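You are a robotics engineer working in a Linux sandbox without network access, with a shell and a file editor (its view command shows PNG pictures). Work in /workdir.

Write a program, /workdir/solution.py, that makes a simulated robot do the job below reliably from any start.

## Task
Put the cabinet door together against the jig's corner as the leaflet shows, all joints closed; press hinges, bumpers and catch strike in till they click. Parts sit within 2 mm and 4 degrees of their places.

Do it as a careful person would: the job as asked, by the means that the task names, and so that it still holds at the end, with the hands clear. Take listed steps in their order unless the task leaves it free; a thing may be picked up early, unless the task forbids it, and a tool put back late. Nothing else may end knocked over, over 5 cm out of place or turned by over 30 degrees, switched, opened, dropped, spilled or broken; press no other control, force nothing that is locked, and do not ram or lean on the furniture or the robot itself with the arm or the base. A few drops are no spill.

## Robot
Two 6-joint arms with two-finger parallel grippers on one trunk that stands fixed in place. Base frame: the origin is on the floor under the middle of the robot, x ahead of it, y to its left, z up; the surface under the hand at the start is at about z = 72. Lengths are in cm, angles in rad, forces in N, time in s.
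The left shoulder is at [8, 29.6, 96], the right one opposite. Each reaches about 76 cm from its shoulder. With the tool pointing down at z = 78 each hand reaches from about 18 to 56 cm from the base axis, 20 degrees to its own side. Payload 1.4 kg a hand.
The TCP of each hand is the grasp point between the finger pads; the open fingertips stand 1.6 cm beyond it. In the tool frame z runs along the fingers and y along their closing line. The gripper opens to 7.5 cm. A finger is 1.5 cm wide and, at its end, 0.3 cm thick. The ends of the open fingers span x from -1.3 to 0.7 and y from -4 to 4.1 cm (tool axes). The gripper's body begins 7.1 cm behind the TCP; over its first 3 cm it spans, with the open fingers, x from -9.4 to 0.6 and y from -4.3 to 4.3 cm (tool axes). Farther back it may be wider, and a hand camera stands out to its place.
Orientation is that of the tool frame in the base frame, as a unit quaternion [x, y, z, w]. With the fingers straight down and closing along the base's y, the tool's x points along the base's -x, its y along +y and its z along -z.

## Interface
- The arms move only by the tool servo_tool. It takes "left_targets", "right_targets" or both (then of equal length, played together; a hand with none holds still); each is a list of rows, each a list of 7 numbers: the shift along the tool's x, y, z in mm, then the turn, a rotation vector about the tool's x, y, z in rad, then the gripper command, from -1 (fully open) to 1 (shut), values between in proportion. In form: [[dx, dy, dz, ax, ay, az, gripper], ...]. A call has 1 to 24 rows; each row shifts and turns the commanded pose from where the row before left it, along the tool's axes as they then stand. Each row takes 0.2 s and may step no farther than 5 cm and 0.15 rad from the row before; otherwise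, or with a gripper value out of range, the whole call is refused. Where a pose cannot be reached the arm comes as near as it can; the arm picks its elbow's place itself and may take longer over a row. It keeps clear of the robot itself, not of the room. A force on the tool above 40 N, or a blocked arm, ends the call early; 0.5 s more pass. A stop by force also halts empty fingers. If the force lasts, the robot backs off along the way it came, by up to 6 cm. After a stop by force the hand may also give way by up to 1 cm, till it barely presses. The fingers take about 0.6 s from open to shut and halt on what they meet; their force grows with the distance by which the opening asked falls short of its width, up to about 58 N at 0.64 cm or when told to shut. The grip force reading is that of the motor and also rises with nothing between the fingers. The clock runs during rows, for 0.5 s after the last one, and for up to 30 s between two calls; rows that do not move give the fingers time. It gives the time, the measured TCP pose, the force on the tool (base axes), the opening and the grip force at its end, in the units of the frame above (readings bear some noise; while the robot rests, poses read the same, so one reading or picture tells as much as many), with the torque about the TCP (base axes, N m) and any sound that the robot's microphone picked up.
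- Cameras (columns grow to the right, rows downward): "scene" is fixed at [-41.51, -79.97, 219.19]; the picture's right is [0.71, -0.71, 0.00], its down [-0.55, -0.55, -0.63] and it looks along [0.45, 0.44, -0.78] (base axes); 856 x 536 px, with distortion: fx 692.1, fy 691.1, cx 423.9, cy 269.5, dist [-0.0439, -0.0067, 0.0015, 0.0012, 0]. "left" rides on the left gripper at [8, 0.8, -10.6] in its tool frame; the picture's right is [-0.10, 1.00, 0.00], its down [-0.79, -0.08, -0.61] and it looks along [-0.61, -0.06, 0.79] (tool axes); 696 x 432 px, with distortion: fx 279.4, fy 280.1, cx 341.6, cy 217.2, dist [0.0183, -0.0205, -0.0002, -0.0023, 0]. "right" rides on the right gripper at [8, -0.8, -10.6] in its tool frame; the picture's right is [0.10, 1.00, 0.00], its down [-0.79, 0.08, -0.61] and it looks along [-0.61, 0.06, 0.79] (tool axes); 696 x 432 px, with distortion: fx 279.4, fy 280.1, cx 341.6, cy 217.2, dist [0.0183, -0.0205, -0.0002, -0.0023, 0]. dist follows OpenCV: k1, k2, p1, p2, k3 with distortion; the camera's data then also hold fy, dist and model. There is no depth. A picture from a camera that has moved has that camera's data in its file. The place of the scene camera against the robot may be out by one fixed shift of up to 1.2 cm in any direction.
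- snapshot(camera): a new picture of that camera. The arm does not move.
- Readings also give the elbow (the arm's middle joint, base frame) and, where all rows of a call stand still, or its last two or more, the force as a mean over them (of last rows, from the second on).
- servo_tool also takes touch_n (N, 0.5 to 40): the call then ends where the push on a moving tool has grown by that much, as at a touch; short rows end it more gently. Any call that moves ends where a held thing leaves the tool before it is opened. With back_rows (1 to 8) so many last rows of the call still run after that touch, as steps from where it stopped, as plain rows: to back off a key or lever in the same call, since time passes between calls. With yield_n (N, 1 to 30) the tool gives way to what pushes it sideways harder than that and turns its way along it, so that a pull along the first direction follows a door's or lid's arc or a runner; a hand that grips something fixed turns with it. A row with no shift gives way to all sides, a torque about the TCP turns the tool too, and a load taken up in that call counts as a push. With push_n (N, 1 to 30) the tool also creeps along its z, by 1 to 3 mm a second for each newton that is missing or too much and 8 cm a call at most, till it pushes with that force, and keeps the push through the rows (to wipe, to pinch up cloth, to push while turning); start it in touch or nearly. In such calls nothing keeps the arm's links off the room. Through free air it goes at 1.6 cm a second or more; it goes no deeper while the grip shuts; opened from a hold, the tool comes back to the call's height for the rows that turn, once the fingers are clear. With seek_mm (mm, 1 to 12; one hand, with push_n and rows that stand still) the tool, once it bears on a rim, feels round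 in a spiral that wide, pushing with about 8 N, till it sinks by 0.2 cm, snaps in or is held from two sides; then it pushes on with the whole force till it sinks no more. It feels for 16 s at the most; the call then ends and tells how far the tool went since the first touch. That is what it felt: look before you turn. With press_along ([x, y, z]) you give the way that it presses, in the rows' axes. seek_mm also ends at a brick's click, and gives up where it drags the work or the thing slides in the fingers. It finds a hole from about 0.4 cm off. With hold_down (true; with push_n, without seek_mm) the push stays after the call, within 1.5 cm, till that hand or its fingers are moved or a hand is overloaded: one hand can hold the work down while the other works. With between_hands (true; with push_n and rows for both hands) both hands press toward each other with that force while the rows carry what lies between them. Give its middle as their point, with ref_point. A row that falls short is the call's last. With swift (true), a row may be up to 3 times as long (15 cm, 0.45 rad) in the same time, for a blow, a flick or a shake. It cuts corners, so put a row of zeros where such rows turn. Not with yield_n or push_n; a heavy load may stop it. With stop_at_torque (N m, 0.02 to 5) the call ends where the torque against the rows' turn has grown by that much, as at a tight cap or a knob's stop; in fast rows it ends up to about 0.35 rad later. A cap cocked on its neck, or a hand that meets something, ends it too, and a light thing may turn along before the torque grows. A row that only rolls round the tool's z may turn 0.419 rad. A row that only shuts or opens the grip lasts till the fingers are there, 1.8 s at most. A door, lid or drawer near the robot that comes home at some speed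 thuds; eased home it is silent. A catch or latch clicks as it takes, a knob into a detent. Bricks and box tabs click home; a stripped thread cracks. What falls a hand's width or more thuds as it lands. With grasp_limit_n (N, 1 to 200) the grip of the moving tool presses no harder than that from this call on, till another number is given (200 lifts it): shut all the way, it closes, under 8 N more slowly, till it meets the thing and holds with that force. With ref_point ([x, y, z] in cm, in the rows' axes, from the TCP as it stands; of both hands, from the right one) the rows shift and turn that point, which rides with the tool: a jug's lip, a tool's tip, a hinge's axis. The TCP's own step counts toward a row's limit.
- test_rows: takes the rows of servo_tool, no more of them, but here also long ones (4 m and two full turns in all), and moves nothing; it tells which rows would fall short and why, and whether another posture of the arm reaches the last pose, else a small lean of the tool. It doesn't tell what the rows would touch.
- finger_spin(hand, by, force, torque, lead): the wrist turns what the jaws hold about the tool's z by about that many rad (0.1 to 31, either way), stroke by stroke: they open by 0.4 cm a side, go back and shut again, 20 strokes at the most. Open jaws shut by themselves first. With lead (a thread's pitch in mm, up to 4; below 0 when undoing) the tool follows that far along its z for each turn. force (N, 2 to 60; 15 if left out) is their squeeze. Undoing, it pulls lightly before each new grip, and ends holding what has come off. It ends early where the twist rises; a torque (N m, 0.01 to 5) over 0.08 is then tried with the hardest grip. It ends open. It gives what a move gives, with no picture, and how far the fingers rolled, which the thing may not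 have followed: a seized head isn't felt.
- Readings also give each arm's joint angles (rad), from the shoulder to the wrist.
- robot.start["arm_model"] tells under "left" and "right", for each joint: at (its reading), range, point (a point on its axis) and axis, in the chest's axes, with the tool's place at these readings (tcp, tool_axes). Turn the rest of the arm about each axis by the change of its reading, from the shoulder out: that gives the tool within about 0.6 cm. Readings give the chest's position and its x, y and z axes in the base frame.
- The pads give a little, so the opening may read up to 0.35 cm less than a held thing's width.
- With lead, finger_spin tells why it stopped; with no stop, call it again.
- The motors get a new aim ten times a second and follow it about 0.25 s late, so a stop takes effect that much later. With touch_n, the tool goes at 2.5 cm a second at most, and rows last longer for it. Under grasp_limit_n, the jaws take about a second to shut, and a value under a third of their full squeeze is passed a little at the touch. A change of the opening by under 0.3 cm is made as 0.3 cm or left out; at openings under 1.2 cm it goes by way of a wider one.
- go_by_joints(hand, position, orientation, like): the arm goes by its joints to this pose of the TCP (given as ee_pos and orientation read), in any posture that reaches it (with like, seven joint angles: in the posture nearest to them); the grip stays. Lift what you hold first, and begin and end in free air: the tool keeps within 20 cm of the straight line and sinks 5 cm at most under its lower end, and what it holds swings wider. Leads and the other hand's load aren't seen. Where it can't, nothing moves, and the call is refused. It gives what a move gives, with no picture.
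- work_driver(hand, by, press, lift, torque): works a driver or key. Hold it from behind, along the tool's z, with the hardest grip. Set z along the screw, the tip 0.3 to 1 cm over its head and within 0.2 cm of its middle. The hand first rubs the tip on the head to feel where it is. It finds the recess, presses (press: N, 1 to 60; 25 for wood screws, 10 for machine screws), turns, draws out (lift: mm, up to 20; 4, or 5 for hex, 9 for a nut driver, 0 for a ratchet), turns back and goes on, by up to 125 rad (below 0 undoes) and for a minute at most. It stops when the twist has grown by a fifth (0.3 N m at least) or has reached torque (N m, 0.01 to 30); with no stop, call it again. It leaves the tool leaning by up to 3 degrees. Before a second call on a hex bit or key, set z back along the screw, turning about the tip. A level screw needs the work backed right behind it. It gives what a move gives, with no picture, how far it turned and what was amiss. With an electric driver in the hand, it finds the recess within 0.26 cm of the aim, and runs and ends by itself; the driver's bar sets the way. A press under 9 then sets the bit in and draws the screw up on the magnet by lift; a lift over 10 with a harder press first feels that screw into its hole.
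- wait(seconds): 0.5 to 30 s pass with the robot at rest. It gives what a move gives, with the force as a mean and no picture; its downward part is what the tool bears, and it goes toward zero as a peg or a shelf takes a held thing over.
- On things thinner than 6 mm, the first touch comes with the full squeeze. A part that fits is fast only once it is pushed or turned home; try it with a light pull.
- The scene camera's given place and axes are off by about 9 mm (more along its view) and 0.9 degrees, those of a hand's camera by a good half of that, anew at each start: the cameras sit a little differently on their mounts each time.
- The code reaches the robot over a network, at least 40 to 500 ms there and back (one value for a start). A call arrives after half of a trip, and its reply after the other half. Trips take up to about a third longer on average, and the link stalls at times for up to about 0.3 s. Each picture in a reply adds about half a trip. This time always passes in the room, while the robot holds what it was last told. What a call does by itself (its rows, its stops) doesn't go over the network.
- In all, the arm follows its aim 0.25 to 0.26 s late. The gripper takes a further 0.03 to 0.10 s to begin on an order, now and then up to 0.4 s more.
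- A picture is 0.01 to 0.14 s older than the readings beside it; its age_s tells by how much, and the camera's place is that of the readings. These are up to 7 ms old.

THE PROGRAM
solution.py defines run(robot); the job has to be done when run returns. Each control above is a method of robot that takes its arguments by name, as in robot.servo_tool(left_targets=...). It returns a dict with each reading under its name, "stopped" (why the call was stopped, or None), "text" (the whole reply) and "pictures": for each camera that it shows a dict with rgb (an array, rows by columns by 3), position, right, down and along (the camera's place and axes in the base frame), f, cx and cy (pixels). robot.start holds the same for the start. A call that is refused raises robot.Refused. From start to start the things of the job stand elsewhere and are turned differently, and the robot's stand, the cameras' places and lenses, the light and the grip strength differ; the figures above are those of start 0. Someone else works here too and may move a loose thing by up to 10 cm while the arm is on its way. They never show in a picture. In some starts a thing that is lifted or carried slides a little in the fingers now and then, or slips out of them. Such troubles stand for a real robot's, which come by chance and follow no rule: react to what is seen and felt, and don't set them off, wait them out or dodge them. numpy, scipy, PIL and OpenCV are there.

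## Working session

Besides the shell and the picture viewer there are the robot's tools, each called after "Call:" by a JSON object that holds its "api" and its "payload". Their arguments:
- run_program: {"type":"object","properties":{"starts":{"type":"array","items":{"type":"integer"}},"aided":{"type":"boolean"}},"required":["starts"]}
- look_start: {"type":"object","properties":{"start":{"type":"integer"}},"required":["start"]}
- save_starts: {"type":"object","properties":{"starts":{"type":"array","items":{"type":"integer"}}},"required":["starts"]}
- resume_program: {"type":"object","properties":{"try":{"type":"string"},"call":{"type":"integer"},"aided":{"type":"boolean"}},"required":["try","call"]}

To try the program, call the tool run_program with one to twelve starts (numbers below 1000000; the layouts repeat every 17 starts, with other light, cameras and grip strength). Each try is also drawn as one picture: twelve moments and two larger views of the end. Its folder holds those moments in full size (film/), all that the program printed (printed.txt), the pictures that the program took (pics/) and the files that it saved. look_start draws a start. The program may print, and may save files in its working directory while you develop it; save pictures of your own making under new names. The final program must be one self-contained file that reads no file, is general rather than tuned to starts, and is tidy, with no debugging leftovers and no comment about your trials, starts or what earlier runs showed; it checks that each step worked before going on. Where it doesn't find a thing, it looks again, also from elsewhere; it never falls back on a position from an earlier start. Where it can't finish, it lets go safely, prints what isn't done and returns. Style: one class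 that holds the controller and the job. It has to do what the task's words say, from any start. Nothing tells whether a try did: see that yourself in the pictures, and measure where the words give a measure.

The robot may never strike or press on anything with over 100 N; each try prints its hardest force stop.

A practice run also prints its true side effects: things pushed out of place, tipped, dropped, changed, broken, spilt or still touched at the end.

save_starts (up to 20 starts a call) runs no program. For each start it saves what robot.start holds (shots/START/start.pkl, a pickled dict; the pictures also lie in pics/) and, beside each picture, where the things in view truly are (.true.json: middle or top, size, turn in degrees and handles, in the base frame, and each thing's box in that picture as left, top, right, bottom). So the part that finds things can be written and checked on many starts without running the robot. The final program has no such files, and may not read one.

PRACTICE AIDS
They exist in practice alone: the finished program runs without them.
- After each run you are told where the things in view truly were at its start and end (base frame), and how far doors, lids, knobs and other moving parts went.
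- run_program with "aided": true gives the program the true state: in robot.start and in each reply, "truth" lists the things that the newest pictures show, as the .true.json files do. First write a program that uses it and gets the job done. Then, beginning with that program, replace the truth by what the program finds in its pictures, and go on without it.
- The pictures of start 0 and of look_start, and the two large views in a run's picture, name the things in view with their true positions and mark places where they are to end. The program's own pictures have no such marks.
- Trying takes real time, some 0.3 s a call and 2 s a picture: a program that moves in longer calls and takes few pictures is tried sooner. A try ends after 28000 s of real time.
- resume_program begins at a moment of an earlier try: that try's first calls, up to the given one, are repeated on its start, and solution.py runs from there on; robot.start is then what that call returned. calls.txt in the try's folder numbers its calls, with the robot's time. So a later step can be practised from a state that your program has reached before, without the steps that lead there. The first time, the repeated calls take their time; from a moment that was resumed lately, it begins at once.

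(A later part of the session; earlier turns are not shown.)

Call:
{"api": "run_program", "payload": {"starts": [172,180,181,182,183,184,185,186,187,189], "aided": true}}

```text
start 172: the program crashed; ended at 1470 s after 878 calls; force stops 0; side effects: none; picture: runs/052_start172/film.png
truly, at the start (base frame, cm): hinge stile middle [42.9, 35.7, 72.9], turned 2.0 degrees; catch stile middle [43.4, 27.8, 72.9], turned -1.0 degrees; door rail middle [35.1, 45.3, 72.9], turned -87.0 degrees; door rail middle [65.5, 42.3, 72.9], turned -124.0 degrees; door plank middle [38.8, -16.7, 73.2], turned 6.0 degrees; door plank middle [38.3, -24.7, 73.2], turned -2.0 degrees; door plank middle [41.3, -31.6, 73.2], turned 0.0 degrees; cup hinge middle [56.0, -22.8, 73.1], turned -28.0 degrees; cup hinge middle [46.8, -39.9, 73.1], turned -79.0 degrees; press-in bumper middle [73.9, -20.6, 72.7], turned 70.0 degrees; catch strike middle [54.2, 2.8, 73.5], turned -102.0 degrees; press-in bumper middle [49.9, -8.3, 73.3], turned -131.0 degrees; leg socket middle [37.5, -53.5, 74.0], turned -97.0 degrees; leg socket middle [46.5, -53.5, 74.0], turned -82.0 degrees; leg socket middle [37.5, -62.5, 74.0], turned -85.0 degrees; leg socket middle [46.5, -62.5, 74.0], turned -93.0 degrees
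truly, at the end (base frame, cm): hinge stile middle [54.0, 4.9, 73.5], turned -90.0 degrees; catch stile middle [36.5, 4.9, 73.5], turned -90.0 degrees; door rail middle [45.2, 16.5, 73.5], turned -90.0 degrees; door rail middle [45.2, -6.6, 73.5], turned 90.0 degrees; door plank middle [49.7, 5.1, 73.5], turned 90.0 degrees; door plank middle [45.2, 5.1, 73.5], turned 90.0 degrees; door plank middle [40.7, 5.1, 73.5], turned 90.0 degrees; cup hinge middle [54.5, -3.1, 77.3], turned -89.0 degrees; cup hinge middle [54.5, 12.9, 77.3], turned -90.0 degrees; press-in bumper middle [73.9, -20.6, 72.7], turned 70.0 degrees; catch strike middle [35.4, 4.9, 74.6], turned -56.0 degrees; press-in bumper middle [37.4, -36.6, 72.7], turned 150.0 degrees; door leaflet middle [68.4, 7.5, 85.3], turned -90.0 degrees
CUT OFF by the test's wall clock; home: 10 clicks 2 pops 0
Traceback (most recent call last):
  File "solution.py", line 2386, in run
    raise RuntimeError("cut off by the test's wall clock") from None
RuntimeError: cut off by the test's wall clock

start 180: the program ran to its end; ended at 333 s after 181 calls; force stops 0; side effects: none; picture: runs/052_start180/film.png
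truly, at the start (base frame, cm): hinge stile middle [44.9, 49.9, 72.9], turned -2.0 degrees; catch stile middle [42.8, 40.2, 72.9], turned 1.0 degrees; door rail middle [36.5, 60.8, 72.9], turned -86.0 degrees; door rail middle [54.2, 58.0, 72.9], turned -86.0 degrees; door plank middle [38.0, -2.1, 73.2], turned 4.0 degrees; door plank middle [41.3, -10.3, 73.2], turned 0.0 degrees; door plank middle [42.1, -17.7, 73.2], turned 1.0 degrees; cup hinge middle [67.0, -14.8, 73.1], turned -151.0 degrees; cup hinge middle [46.9, -28.0, 73.1], turned -10.0 degrees; press-in bumper middle [59.8, -22.1, 72.7], turned 166.0 degrees; catch strike middle [58.1, -8.0, 72.9], turned 46.0 degrees; press-in bumper middle [48.8, 8.5, 73.3], turned 174.0 degrees; leg socket middle [37.5, -38.5, 74.0], turned -97.0 degrees; leg socket middle [37.5, -47.5, 74.0], turned -85.0 degrees; leg socket middle [46.5, -38.5, 74.0], turned -82.0 degrees; leg socket middle [46.5, -47.5, 74.0], turned -93.0 degrees
truly, at the end (base frame, cm): hinge stile middle [44.9, 49.9, 72.9], turned -2.0 degrees; catch stile middle [42.8, 40.2, 72.9], turned 1.0 degrees; door rail middle [36.5, 60.8, 72.9], turned -86.0 degrees; door rail middle [54.2, 58.0, 72.9], turned -86.0 degrees; door plank middle [38.0, -2.1, 73.2], turned 4.0 degrees; door plank middle [41.3, -10.3, 73.2], turned 0.0 degrees; door plank middle [42.1, -17.7, 73.2], turned 1.0 degrees; cup hinge middle [67.0, -14.8, 73.1], turned -151.0 degrees; cup hinge middle [46.9, -28.0, 73.1], turned -10.0 degrees; press-in bumper middle [59.8, -22.1, 72.7], turned 166.0 degrees; catch strike middle [58.1, -8.0, 72.9], turned 46.0 degrees; press-in bumper middle [48.8, 8.5, 73.3], turned 174.0 degrees; leg socket middle [37.5, -47.5, 74.0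], turned -85.0 degrees; leg socket middle [37.5, -38.5, 74.0], turned -97.0 degrees; leg socket middle [46.5, -47.5, 74.0], turned -93.0 degrees; leg socket middle [46.5, -38.5, 74.0], turned -82.0 degrees
Not done: no rail is seen. Still to be fitted: hinge stile, catch stile, rail, rail, plank, plank, plank, hinge, hinge, bumper, bumper, catch strike.

start 181: the program crashed; ended at 1480 s after 910 calls; force stops 0; side effects: pd strike is still touched; picture: runs/052_start181/film.png
truly, at the start (base frame, cm): hinge stile middle [39.7, 49.9, 72.9], turned 0.0 degrees; catch stile middle [33.3, 42.4, 72.9], turned 1.0 degrees; door rail middle [27.5, 59.2, 72.9], turned -91.0 degrees; door rail middle [51.5, 60.2, 72.9], turned -79.0 degrees; door plank middle [31.0, -0.7, 73.2], turned 0.0 degrees; door plank middle [29.7, -8.0, 73.2], turned 7.0 degrees; door plank middle [29.7, -21.0, 72.9], turned 6.0 degrees; cup hinge middle [52.5, -19.4, 73.1], turned 109.0 degrees; cup hinge middle [62.9, -12.1, 73.1], turned 101.0 degrees; press-in bumper middle [45.7, 20.8, 73.3], turned -127.0 degrees; catch strike middle [41.1, 26.4, 73.5], turned -163.0 degrees; press-in bumper middle [61.8, -19.8, 72.7], turned -53.0 degrees; door leaflet middle [58.4, 22.5, 85.3], turned -90.0 degrees; cabinet leg middle [45.2, -29.8, 75.7], turned -90.0 degrees
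truly, at the end (base frame, cm): hinge stile middle [44.0, 20.0, 73.5], turned -90.0 degrees; catch stile middle [26.5, 20.0, 73.5], turned -90.0 degrees; door rail middle [35.2, 31.5, 73.5], turned -90.0 degrees; door rail middle [35.2, 8.5, 73.5], turned 90.0 degrees; door plank middle [35.3, 20.1, 73.5], turned -90.0 degrees; door plank middle [39.8, 20.1, 73.5], turned -90.0 degrees; door plank middle [30.9, 20.1, 73.5], turned -90.0 degrees; cup hinge middle [44.5, 28.0, 77.3], turned -90.0 degrees; press-in bumper middle [42.7, -2.9, 72.7], turned 178.0 degrees; catch strike middle [25.5, 20.0, 78.2], turned 134.0 degrees; press-in bumper middle [61.8, -19.8, 72.7], turned -53.0 degrees; leg socket middle [27.5, -47.5, 74.0], turned -85.0 degrees; leg socket middle [36.5, -47.5, 74.0], turned -93.0 degrees; leg socket middle [27.5, -38.5, 74.0], turned -97.0 degrees; leg socket middle [36.5, -38.5, 74.0], turned -82.0 degrees; cabinet leg middle [45.2, -49.0, 75.7], turned -90.0 degrees
After 605 s a step has failed: the plank has slipped out.
CUT OFF by the test's wall clock; home: 9 clicks 2 pops 0
Traceback (most recent call last):
  File "solution.py", line 2386, in run
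    raise RuntimeError("cut off by the test's wall clock") from None
RuntimeError: cut off by the test's wall clock

start 182: the program crashed; ended at 1501 s after 837 calls; force stops 1, the hardest at 44 N; side effects: none; picture: runs/052_start182/film.png
truly, at the start (base frame, cm): hinge stile middle [43.5, 39.0, 72.9], turned 1.0 degrees; catch stile middle [36.9, 29.5, 72.9], turned -1.0 degrees; door rail middle [31.5, 47.2, 72.9], turned 89.0 degrees; door rail middle [53.4, 48.1, 72.9], turned 74.0 degrees; door plank middle [42.4, -11.8, 73.2], turned -3.0 degrees; door plank middle [34.4, -19.8, 73.2], turned 6.0 degrees; door plank middle [34.8, -31.7, 72.9], turned -11.0 degrees; cup hinge middle [60.5, -11.9, 73.3], turned -149.0 degrees; cup hinge middle [62.0, -30.0, 73.1], turned -175.0 degrees; press-in bumper middle [50.4, -30.3, 72.7], turned -73.0 degrees; catch strike middle [44.3, 6.0, 73.5], turned 123.0 degrees; press-in bumper middle [50.5, -9.2, 72.7], turned 89.0 degrees; door leaflet middle [63.4, 12.5, 85.3], turned -90.0 degrees; cabinet leg middle [50.2, -39.8, 75.7], turned -90.0 degrees; leg socket middle [32.5, -48.5, 74.0], turned -97.0 degrees
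truly, at the end (base frame, cm): hinge stile middle [49.0, 10.0, 73.5], turned -90.0 degrees; catch stile middle [31.5, 10.0, 73.5], turned -90.0 degrees; door rail middle [40.2, 21.5, 73.5], turned -90.0 degrees; door rail middle [40.2, -1.5, 73.5], turned 90.0 degrees; door plank middle [44.7, 10.1, 73.5], turned 91.0 degrees; door plank middle [35.8, 10.1, 73.5], turned 91.0 degrees; door plank middle [40.2, 10.1, 73.5], turned 91.0 degrees; cup hinge middle [49.4, 2.0, 77.3], turned -90.0 degrees; cup hinge middle [49.4, 18.0, 77.3], turned -90.0 degrees; press-in bumper middle [50.4, -30.3, 72.7], turned -73.0 degrees; catch strike middle [42.4, 44.2, 72.9], turned 152.0 degrees; press-in bumper middle [50.5, -9.2, 72.7], turned 89.0 degrees; leg socket middle [32.5, -48.5, 74.0], turned -97.0 degrees; leg socket middle [32.5, -57.5, 74.0], turned -85.0 degrees; leg socket middle [41.5, -48.5, 74.0], turned -82.0 degrees; leg socket middle [41.5, -57.5, 74.0], turned -93.0 degrees
CUT OFF by the test's wall clock; home: 9 clicks 2 pops 0
Traceback (most recent call last):
  File "solution.py", line 2386, in run
    raise RuntimeError("cut off by the test's wall clock") from None
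RuntimeError: cut off by the test's wall clock

start 183: the program crashed; ended at 1501 s after 822 calls; force stops 0; side effects: pd strike is still touched; picture: runs/052_start183/film.png
truly, at the start (base frame, cm): hinge stile middle [37.0, 38.8, 72.9], turned 3.0 degrees; catch stile middle [37.2, 30.6, 72.9], turned -1.0 degrees; door rail middle [31.1, 47.9, 72.9], turned -94.0 degrees; door rail middle [49.1, 49.0, 72.9], turned -85.0 degrees; door plank middle [35.0, -13.4, 73.2], turned 0.0 degrees; door plank middle [35.5, -19.7, 73.2], turned 0.0 degrees; door plank middle [36.9, -30.6, 73.0], turned -2.0 degrees; cup hinge middle [51.4, -19.2, 73.1], turned 23.0 degrees; cup hinge middle [65.1, -30.7, 73.1], turned -54.0 degrees; press-in bumper middle [56.2, -33.9, 72.7], turned -99.0 degrees; catch strike middle [43.5, -40.4, 72.9], turned 73.0 degrees; press-in bumper middle [60.4, -18.4, 72.7], turned -141.0 degrees; leg socket middle [32.5, -48.5, 74.0], turned -97.0 degrees; leg socket middle [41.5, -48.5, 74.0], turned -82.0 degrees; leg socket middle [32.5, -57.5, 74.0], turned -85.0 degrees; door leaflet middle [63.4, 12.5, 85.3], turned -90.0 degrees
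truly, at the end (base frame, cm): hinge stile middle [49.0, 9.9, 73.5], turned -90.0 degrees; catch stile middle [31.4, 9.9, 73.5], turned -90.0 degrees; door rail middle [40.2, 21.4, 73.5], turned -90.0 degrees; door rail middle [40.1, -1.7, 73.5], turned 90.0 degrees; door plank middle [35.8, 10.0, 73.5], turned 90.0 degrees; door plank middle [40.3, 10.0, 73.5], turned 90.0 degrees; door plank middle [44.7, 9.9, 73.5], turned 90.0 degrees; cup hinge middle [49.4, 17.9, 77.3], turned -91.0 degrees; cup hinge middle [49.4, 1.9, 77.3], turned -90.0 degrees; press-in bumper middle [56.2, -33.9, 72.7], turned -99.0 degrees; catch strike middle [30.2, 9.9, 78.3], turned -32.0 degrees; press-in bumper middle [60.4, -18.4, 72.7], turned -141.0 degrees; door leaflet middle [63.4, 12.5, 85.3], turned -90.0 degrees
After 1008 s a step has failed: the fingers don't get round the hinge.
After 1203 s a step has failed: the fingers missed the hinge.
After 1252 s a step has failed: the fingers missed the hinge.
CUT OFF by the test's wall clock; home: 9 clicks 2 pops 0
Traceback (most recent call last):
  File "solution.py", line 2386, in run
    raise RuntimeError("cut off by the test's wall clock") from None
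RuntimeError: cut off by the test's wall clock

start 184: the program crashed; ended at 1494 s after 836 calls; force stops 0; side effects: pd hinge2 is still touched; picture: runs/052_start184/film.png
truly, at the start (base frame, cm): hinge stile middle [37.3, 41.1, 72.9], turned -2.0 degrees; catch stile middle [37.4, 32.4, 72.9], turned 1.0 degrees; door rail middle [35.0, 51.5, 72.9], turned -92.0 degrees; door rail middle [59.7, 50.3, 72.9], turned -78.0 degrees; door plank middle [37.7, -11.2, 73.2], turned 4.0 degrees; door plank middle [37.0, -20.7, 73.2], turned 2.0 degrees; door plank middle [38.6, -31.2, 72.8], turned 4.0 degrees; cup hinge middle [66.0, -25.9, 73.1], turned -140.0 degrees; cup hinge middle [64.1, -16.4, 73.1], turned -112.0 degrees; press-in bumper middle [38.4, 9.9, 73.3], turned -80.0 degrees; catch strike middle [51.7, -21.9, 72.9], turned -156.0 degrees; press-in bumper middle [49.0, 5.5, 73.3], turned -125.0 degrees; leg socket middle [41.5, -48.5, 74.0], turned -82.0 degrees; cabinet leg middle [50.2, -39.8, 75.7], turned -90.0 degrees; cabinet leg middle [50.2, -46.2, 75.7], turned -90.0 degrees; leg socket middle [32.5, -48.5, 74.0], turned -97.0 degrees
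truly, at the end (base frame, cm): hinge stile middle [49.0, 10.0, 73.5], turned -90.0 degrees; catch stile middle [31.5, 10.0, 73.5], turned -90.0 degrees; door rail middle [40.2, 21.5, 73.5], turned -90.0 degrees; door rail middle [40.2, -1.5, 73.5], turned 90.0 degrees; door plank middle [35.9, 10.1, 73.5], turned -90.0 degrees; door plank middle [40.3, 10.1, 73.5], turned 90.0 degrees; door plank middle [44.8, 10.0, 73.5], turned 90.0 degrees; cup hinge middle [49.5, 18.0, 77.3], turned -89.0 degrees; cup hinge middle [37.4, -1.2, 80.9], turned -150.0 degrees; press-in bumper middle [50.4, 47.1, 72.7], turned 22.0 degrees; catch strike middle [51.7, -21.9, 72.9], turned -156.0 degrees; press-in bumper middle [45.0, 46.9, 72.7], turned -150.0 degrees; door leaflet middle [63.4, 12.5, 85.3], turned -90.0 degrees; cabinet leg middle [50.2, -39.8, 75.7], turned -90.0 degrees
After 1131 s a step has failed: the fingers don't get round the hinge.
After 1180 s a step has failed: the hinge has slipped out.
After 1226 s a step has failed: the fingers missed the hinge.
CUT OFF by the test's wall clock; home: 8 clicks 1 pops 0
Traceback (most recent call last):
  File "solution.py", line 2386, in run
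    raise RuntimeError("cut off by the test's wall clock") from None
RuntimeError: cut off by the test's wall clock

start 185: the program crashed; ended at 1438 s after 879 calls; force stops 0; side effects: none; picture: runs/052_start185/film.png
truly, at the start (base frame, cm): hinge stile middle [39.9, 51.1, 72.9], turned 0.0 degrees; catch stile middle [38.1, 40.7, 72.9], turned 6.0 degrees; door rail middle [30.0, 59.5, 72.9], turned -98.0 degrees; door rail middle [50.9, 60.8, 72.9], turned 77.0 degrees; door plank middle [36.5, -3.4, 73.2], turned 0.0 degrees; door plank middle [36.5, -10.5, 73.2], turned -1.0 degrees; door plank middle [34.7, -17.5, 73.2], turned 2.0 degrees; cup hinge middle [66.4, -18.9, 73.1], turned -69.0 degrees; cup hinge middle [36.2, -27.6, 73.1], turned -151.0 degrees; press-in bumper middle [54.0, -1.9, 72.7], turned -46.0 degrees; catch strike middle [49.7, -7.3, 72.9], turned 100.0 degrees; press-in bumper middle [34.4, 17.0, 73.3], turned -112.0 degrees; leg socket middle [41.5, -38.5, 74.0], turned -82.0 degrees; cabinet leg middle [50.2, -36.2, 75.7], turned -90.0 degrees; cabinet leg middle [50.2, -42.6, 75.7], turned -90.0 degrees; leg socket middle [32.5, -38.5, 74.0], turned -97.0 degrees
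truly, at the end (base frame, cm): hinge stile middle [49.0, 20.0, 73.5], turned -90.0 degrees; catch stile middle [31.4, 20.0, 73.5], turned -90.0 degrees; door rail middle [40.2, 31.5, 73.5], turned -90.0 degrees; door rail middle [40.2, 8.5, 73.5], turned 90.0 degrees; door plank middle [35.8, 20.1, 73.5], turned -90.0 degrees; door plank middle [44.7, 20.1, 73.5], turned -90.0 degrees; door plank middle [40.3, 20.1, 73.5], turned 90.0 degrees; cup hinge middle [49.5, 12.0, 77.3], turned -90.0 degrees; cup hinge middle [49.5, 28.0, 77.3], turned -90.0 degrees; press-in bumper middle [54.0, -1.9, 72.7], turned -46.0 degrees; catch strike middle [30.4, 20.0, 74.5], turned 158.0 degrees; press-in bumper middle [30.4, 31.5, 74.6], turned 79.0 degrees; door leaflet middle [64.0, 23.7, 85.3], turned -90.0 degrees; cabinet leg middle [50.2, -29.8, 75.7], turned -90.0 degrees; cabinet leg middle [50.2, -36.2, 75.7], turned -90.0 degrees; leg socket middle [41.5, -38.5, 74.0], turned -82.0 degrees
After 1066 s a step has failed: the hinge has slipped out.
CUT OFF by the test's wall clock; home: 11 clicks 4 pops 0
Traceback (most recent call last):
  File "solution.py", line 2386, in run
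    raise RuntimeError("cut off by the test's wall clock") from None
RuntimeError: cut off by the test's wall clock

start 186: the program crashed; ended at 1496 s after 909 calls; force stops 0; side effects: none; picture: runs/052_start186/film.png
truly, at the start (base frame, cm): hinge stile middle [38.4, 41.8, 72.9], turned 0.0 degrees; catch stile middle [38.2, 31.4, 72.9], turned -3.0 degrees; door rail middle [30.7, 49.9, 72.9], turned -101.0 degrees; door rail middle [61.8, 45.6, 72.9], turned -118.0 degrees; door plank middle [34.9, -12.4, 73.2], turned -6.0 degrees; door plank middle [35.1, -21.1, 73.2], turned 0.0 degrees; door plank middle [32.7, -30.2, 73.1], turned -3.0 degrees; cup hinge middle [67.4, -15.3, 73.1], turned -12.0 degrees; cup hinge middle [51.0, -30.5, 73.1], turned 121.0 degrees; press-in bumper middle [34.3, -36.8, 72.7], turned -22.0 degrees; catch strike middle [44.2, -1.6, 73.5], turned -160.0 degrees; press-in bumper middle [48.9, -18.5, 72.7], turned -41.0 degrees; door leaflet middle [63.4, 12.5, 85.3], turned -90.0 degrees; cabinet leg middle [50.2, -39.8, 75.7], turned -90.0 degrees; leg socket middle [32.5, -48.5, 74.0], turned -97.0 degrees; cabinet leg middle [50.2, -46.2, 75.7], turned -90.0 degrees
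truly, at the end (base frame, cm): hinge stile middle [49.0, 10.0, 73.5], turned -90.0 degrees; catch stile middle [31.4, 10.0, 73.5], turned -90.0 degrees; door rail middle [40.2, 21.5, 73.5], turned -90.0 degrees; door rail middle [40.2, -1.5, 73.5], turned 90.0 degrees; door plank middle [35.8, 10.0, 73.5], turned 91.0 degrees; door plank middle [40.3, 10.1, 73.5], turned 90.0 degrees; door plank middle [44.8, 10.1, 73.5], turned 90.0 degrees; cup hinge middle [49.5, 2.0, 77.3], turned -90.0 degrees; cup hinge middle [49.5, 18.0, 77.3], turned -90.0 degrees; press-in bumper middle [37.9, 3.4, 74.5], turned 60.0 degrees; catch strike middle [30.4, 10.0, 74.5], turned 154.0 degrees; press-in bumper middle [48.9, -18.5, 72.7], turned -41.0 degrees; leg socket middle [32.5, -48.5, 74.0], turned -97.0 degrees; leg socket middle [32.5, -57.5, 74.0], turned -85.0 degrees; leg socket middle [41.5, -48.5, 74.0], turned -82.0 degrees; leg socket middle [41.5, -57.5, 74.0], turned -93.0 degrees
After 1201 s a step has failed: the hinge has slipped out.
CUT OFF by the test's wall clock; home: 10 clicks 3 pops 0
Traceback (most recent call last):
  File "solution.py", line 2386, in run
    raise RuntimeError("cut off by the test's wall clock") from None
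RuntimeError: cut off by the test's wall clock

start 187: the program crashed; ended at 1467 s after 847 calls; force stops 0; side effects: none; picture: runs/052_start187/film.png
truly, at the start (base frame, cm): hinge stile middle [38.8, 39.2, 72.9], turned 3.0 degrees; catch stile middle [31.6, 28.3, 72.9], turned 0.0 degrees; door rail middle [28.1, 50.5, 72.9], turned -85.0 degrees; door rail middle [45.5, 49.9, 72.9], turned -103.0 degrees; door plank middle [28.6, -12.9, 73.2], turned -4.0 degrees; door plank middle [30.5, -19.7, 73.2], turned 0.0 degrees; door plank middle [31.7, -27.5, 73.2], turned 4.0 degrees; cup hinge middle [29.8, -36.6, 73.1], turned -143.0 degrees; cup hinge middle [61.8, -20.2, 73.1], turned 139.0 degrees; press-in bumper middle [47.2, -26.2, 72.7], turned 37.0 degrees; catch strike middle [50.4, -36.7, 72.9], turned -87.0 degrees; press-in bumper middle [46.3, -13.3, 72.7], turned 46.0 degrees; cabinet leg middle [45.2, -46.2, 75.7], turned -90.0 degrees; leg socket middle [36.5, -48.5, 74.0], turned -82.0 degrees; cabinet leg middle [45.2, -39.8, 75.7], turned -90.0 degrees; cabinet leg middle [45.2, -52.6, 75.7], turned -90.0 degrees
truly, at the end (base frame, cm): hinge stile middle [44.0, 10.0, 73.5], turned -90.0 degrees; catch stile middle [26.5, 10.0, 73.5], turned -90.0 degrees; door rail middle [35.2, 21.5, 73.5], turned -90.0 degrees; door rail middle [35.2, -1.4, 73.5], turned 90.0 degrees; door plank middle [30.9, 10.1, 73.5], turned 90.0 degrees; door plank middle [35.3, 10.1, 73.5], turned 90.0 degrees; door plank middle [39.8, 10.0, 73.5], turned 90.0 degrees; cup hinge middle [44.5, 18.0, 77.3], turned -90.0 degrees; cup hinge middle [44.4, 2.0, 77.3], turned -90.0 degrees; press-in bumper middle [47.2, -26.2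, 72.7], turned 37.0 degrees; catch strike middle [25.5, 10.0, 74.5], turned 166.0 degrees; press-in bumper middle [46.3, -13.3, 72.7], turned 46.0 degrees; cabinet leg middle [45.2, -39.8, 75.7], turned -90.0 degrees; cabinet leg middle [45.2, -46.2, 75.7], turned -90.0 degrees; cabinet leg middle [45.2, -52.6, 75.7], turned -90.0 degrees; leg socket middle [27.5, -48.5, 74.0], turned -97.0 degrees
CUT OFF by the test's wall clock; home: 10 clicks 3 pops 0
Traceback (most recent call last):
  File "solution.py", line 2386, in run
    raise RuntimeError("cut off by the test's wall clock") from None
RuntimeError: cut off by the test's wall clock

start 189: the program crashed; ended at 1464 s after 887 calls; force stops 0; side effects: pd bumper2 is still touched; picture: runs/052_start189/film.png
truly, at the start (base frame, cm): hinge stile middle [42.9, 35.7, 72.9], turned 2.0 degrees; catch stile middle [43.4, 27.8, 72.9], turned -1.0 degrees; door rail middle [35.1, 45.3, 72.9], turned -87.0 degrees; door rail middle [65.5, 42.3, 72.9], turned -124.0 degrees; door plank middle [38.8, -16.7, 73.2], turned 6.0 degrees; door plank middle [38.3, -24.7, 73.2], turned -2.0 degrees; door plank middle [41.3, -31.6, 73.2], turned 0.0 degrees; cup hinge middle [56.0, -22.8, 73.1], turned -28.0 degrees; cup hinge middle [46.8, -39.9, 73.1], turned -79.0 degrees; press-in bumper middle [73.9, -20.6, 72.7], turned 70.0 degrees; catch strike middle [54.2, 2.8, 73.5], turned -102.0 degrees; press-in bumper middle [49.9, -8.3, 73.3], turned -131.0 degrees; leg socket middle [37.5, -53.5, 74.0], turned -97.0 degrees; leg socket middle [46.5, -53.5, 74.0], turned -82.0 degrees; leg socket middle [37.5, -62.5, 74.0], turned -85.0 degrees; cabinet leg middle [55.2, -44.8, 75.7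], turned -90.0 degrees
truly, at the end (base frame, cm): hinge stile middle [54.0, 5.0, 73.5], turned -90.0 degrees; catch stile middle [36.5, 4.9, 73.5], turned -90.0 degrees; door rail middle [45.2, 16.5, 73.5], turned -90.0 degrees; door rail middle [45.2, -6.8, 73.5], turned 90.0 degrees; door plank middle [40.7, 5.1, 73.5], turned 90.0 degrees; door plank middle [45.2, 5.1, 73.5], turned 89.0 degrees; door plank middle [49.6, 4.9, 73.5], turned 89.0 degrees; cup hinge middle [54.5, -3.0, 77.3], turned -90.0 degrees; cup hinge middle [54.5, 13.0, 77.3], turned -90.0 degrees; press-in bumper middle [73.9, -20.6, 72.7], turned 70.0 degrees; catch strike middle [35.5, 4.9, 74.5], turned -60.0 degrees; press-in bumper middle [43.2, 9.6, 77.8], turned -2.0 degrees; door leaflet middle [68.4, 7.5, 85.3], turned -90.0 degrees
CUT OFF by the test's wall clock; home: 10 clicks 3 pops 0
Traceback (most recent call last):
  File "solution.py", line 2386, in run
    raise RuntimeError("cut off by the test's wall clock") from None
RuntimeError: cut off by the test's wall clock
```

```bash
cd /workdir/dev; cp tidy_E.py ../solution.py; python3 -m py_compile ../solution.py; tail -4 ../solution.py; wc -l ../solution.py; ls; ls src; ls ..
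```

```text
def run(robot):
    DoorJob(robot).run()
2370 ../solution.py
__pycache__
a1.py
an1.py
an2.py
ba0.py
ba1.py
bu1.py
build.sh
bund.pkl
c1.py
c2.py
c3.py
c42.py
cache
cam.py
core0.py
d1.py
d2.py
d3.py
d4.py
d5.py
data.py
devbot.py
devrun.py
door.py
door_old.py
e.py
e1.pkl
e1.py
e2.pkl
e2.py
e20.py
e21.py
e22.py
e23.py
e24.py
e25.py
e26.py
e3.py
e4.py
e41.py
e42.py
e43.py
e44.py
e45.py
e46.py
e47.py
e48.py
e49.py
e5.py
e50.py
e51.py
e52.py
e53.py
e54.py
e6.py
e60.py
e61.py
e62.py
e63.py
e64.py
e65.py
e66.py
e67.py
e68.py
e69.py
e70.py
e71.py
e72.py
e80.py
e81.py
e82.py
ed.py
eq.pkl
ev1.py
ev2.py
f1.py
f2.py
f3.py
fin2.py
fin3.py
finger.py
fingers.pkl
fit0.py
g1.py
g2.py
g3.py
g4.py
g5.py
g6.py
g7.py
gr1.py
gr2.py
gr3.py
h0.pkl
h1.py
h2.py
h3.py
h4.py
h5.py
h6.py
h7.py
h8.py
ih1.py
ih2.py
ih3.py
ins.sh
ins2.py
jig0.pkl
k1.py
kin.py
lay.pkl
lay.py
lg.sh
m1.py
m2.py
m3.py
m4.py
m5.py
m6.py
m7.py
m8.py
m9.py
mem.py
mkinst.py
mont.py
o1.txt
o2.txt
o3.txt
o4.txt
p1.py
p2.py
p3.py
p4.py
p5.py
p6.py
pr1.py
pr2.py
pr3.py
proxy.py
pv.py
pw.py
q1.py
q10.py
q11.py
q2.py
q20.py
q21.py
q22.py
q3.py
q4.py
q5.py
q6.py
q7.py
q8.py
q9.py
r1.py
r2.py
r3.py
s1.py
sl1.py
sl2.py
sl3.py
src
src_bak1
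src_bak10
src_bak11
src_bak12
src_bak13
src_bak14
src_bak15
src_bak16
src_bak17
src_bak18
src_bak19
src_bak2
src_bak20
src_bak21
src_bak22
src_bak3
src_bak4
src_bak5
src_bak6
src_bak7
src_bak8
src_bak9
strip.py
stub_whole.py
t1.py
t10.py
t11.py
t2.py
t3.py
t4.py
t5.py
t6.py
t7.py
t8.py
t9.py
th1.py
tidy.py
tidy_C.py
tidy_D.py
tidy_E.py
v1.py
v2.py
v3.py
view.py
w1.pkl
w1.txt
w2.pkl
w2.txt
wide.py
z1.py
z2.py
z3.py
00_head.py
10_robot.py
15_parts.py
20_pictures.py
25_fit.py
30_find.py
40_plan.py
50_class.py
60_handle.py
99_run.py
__pycache__
dev
pics
runs
shots
solution.py
start0
v
```

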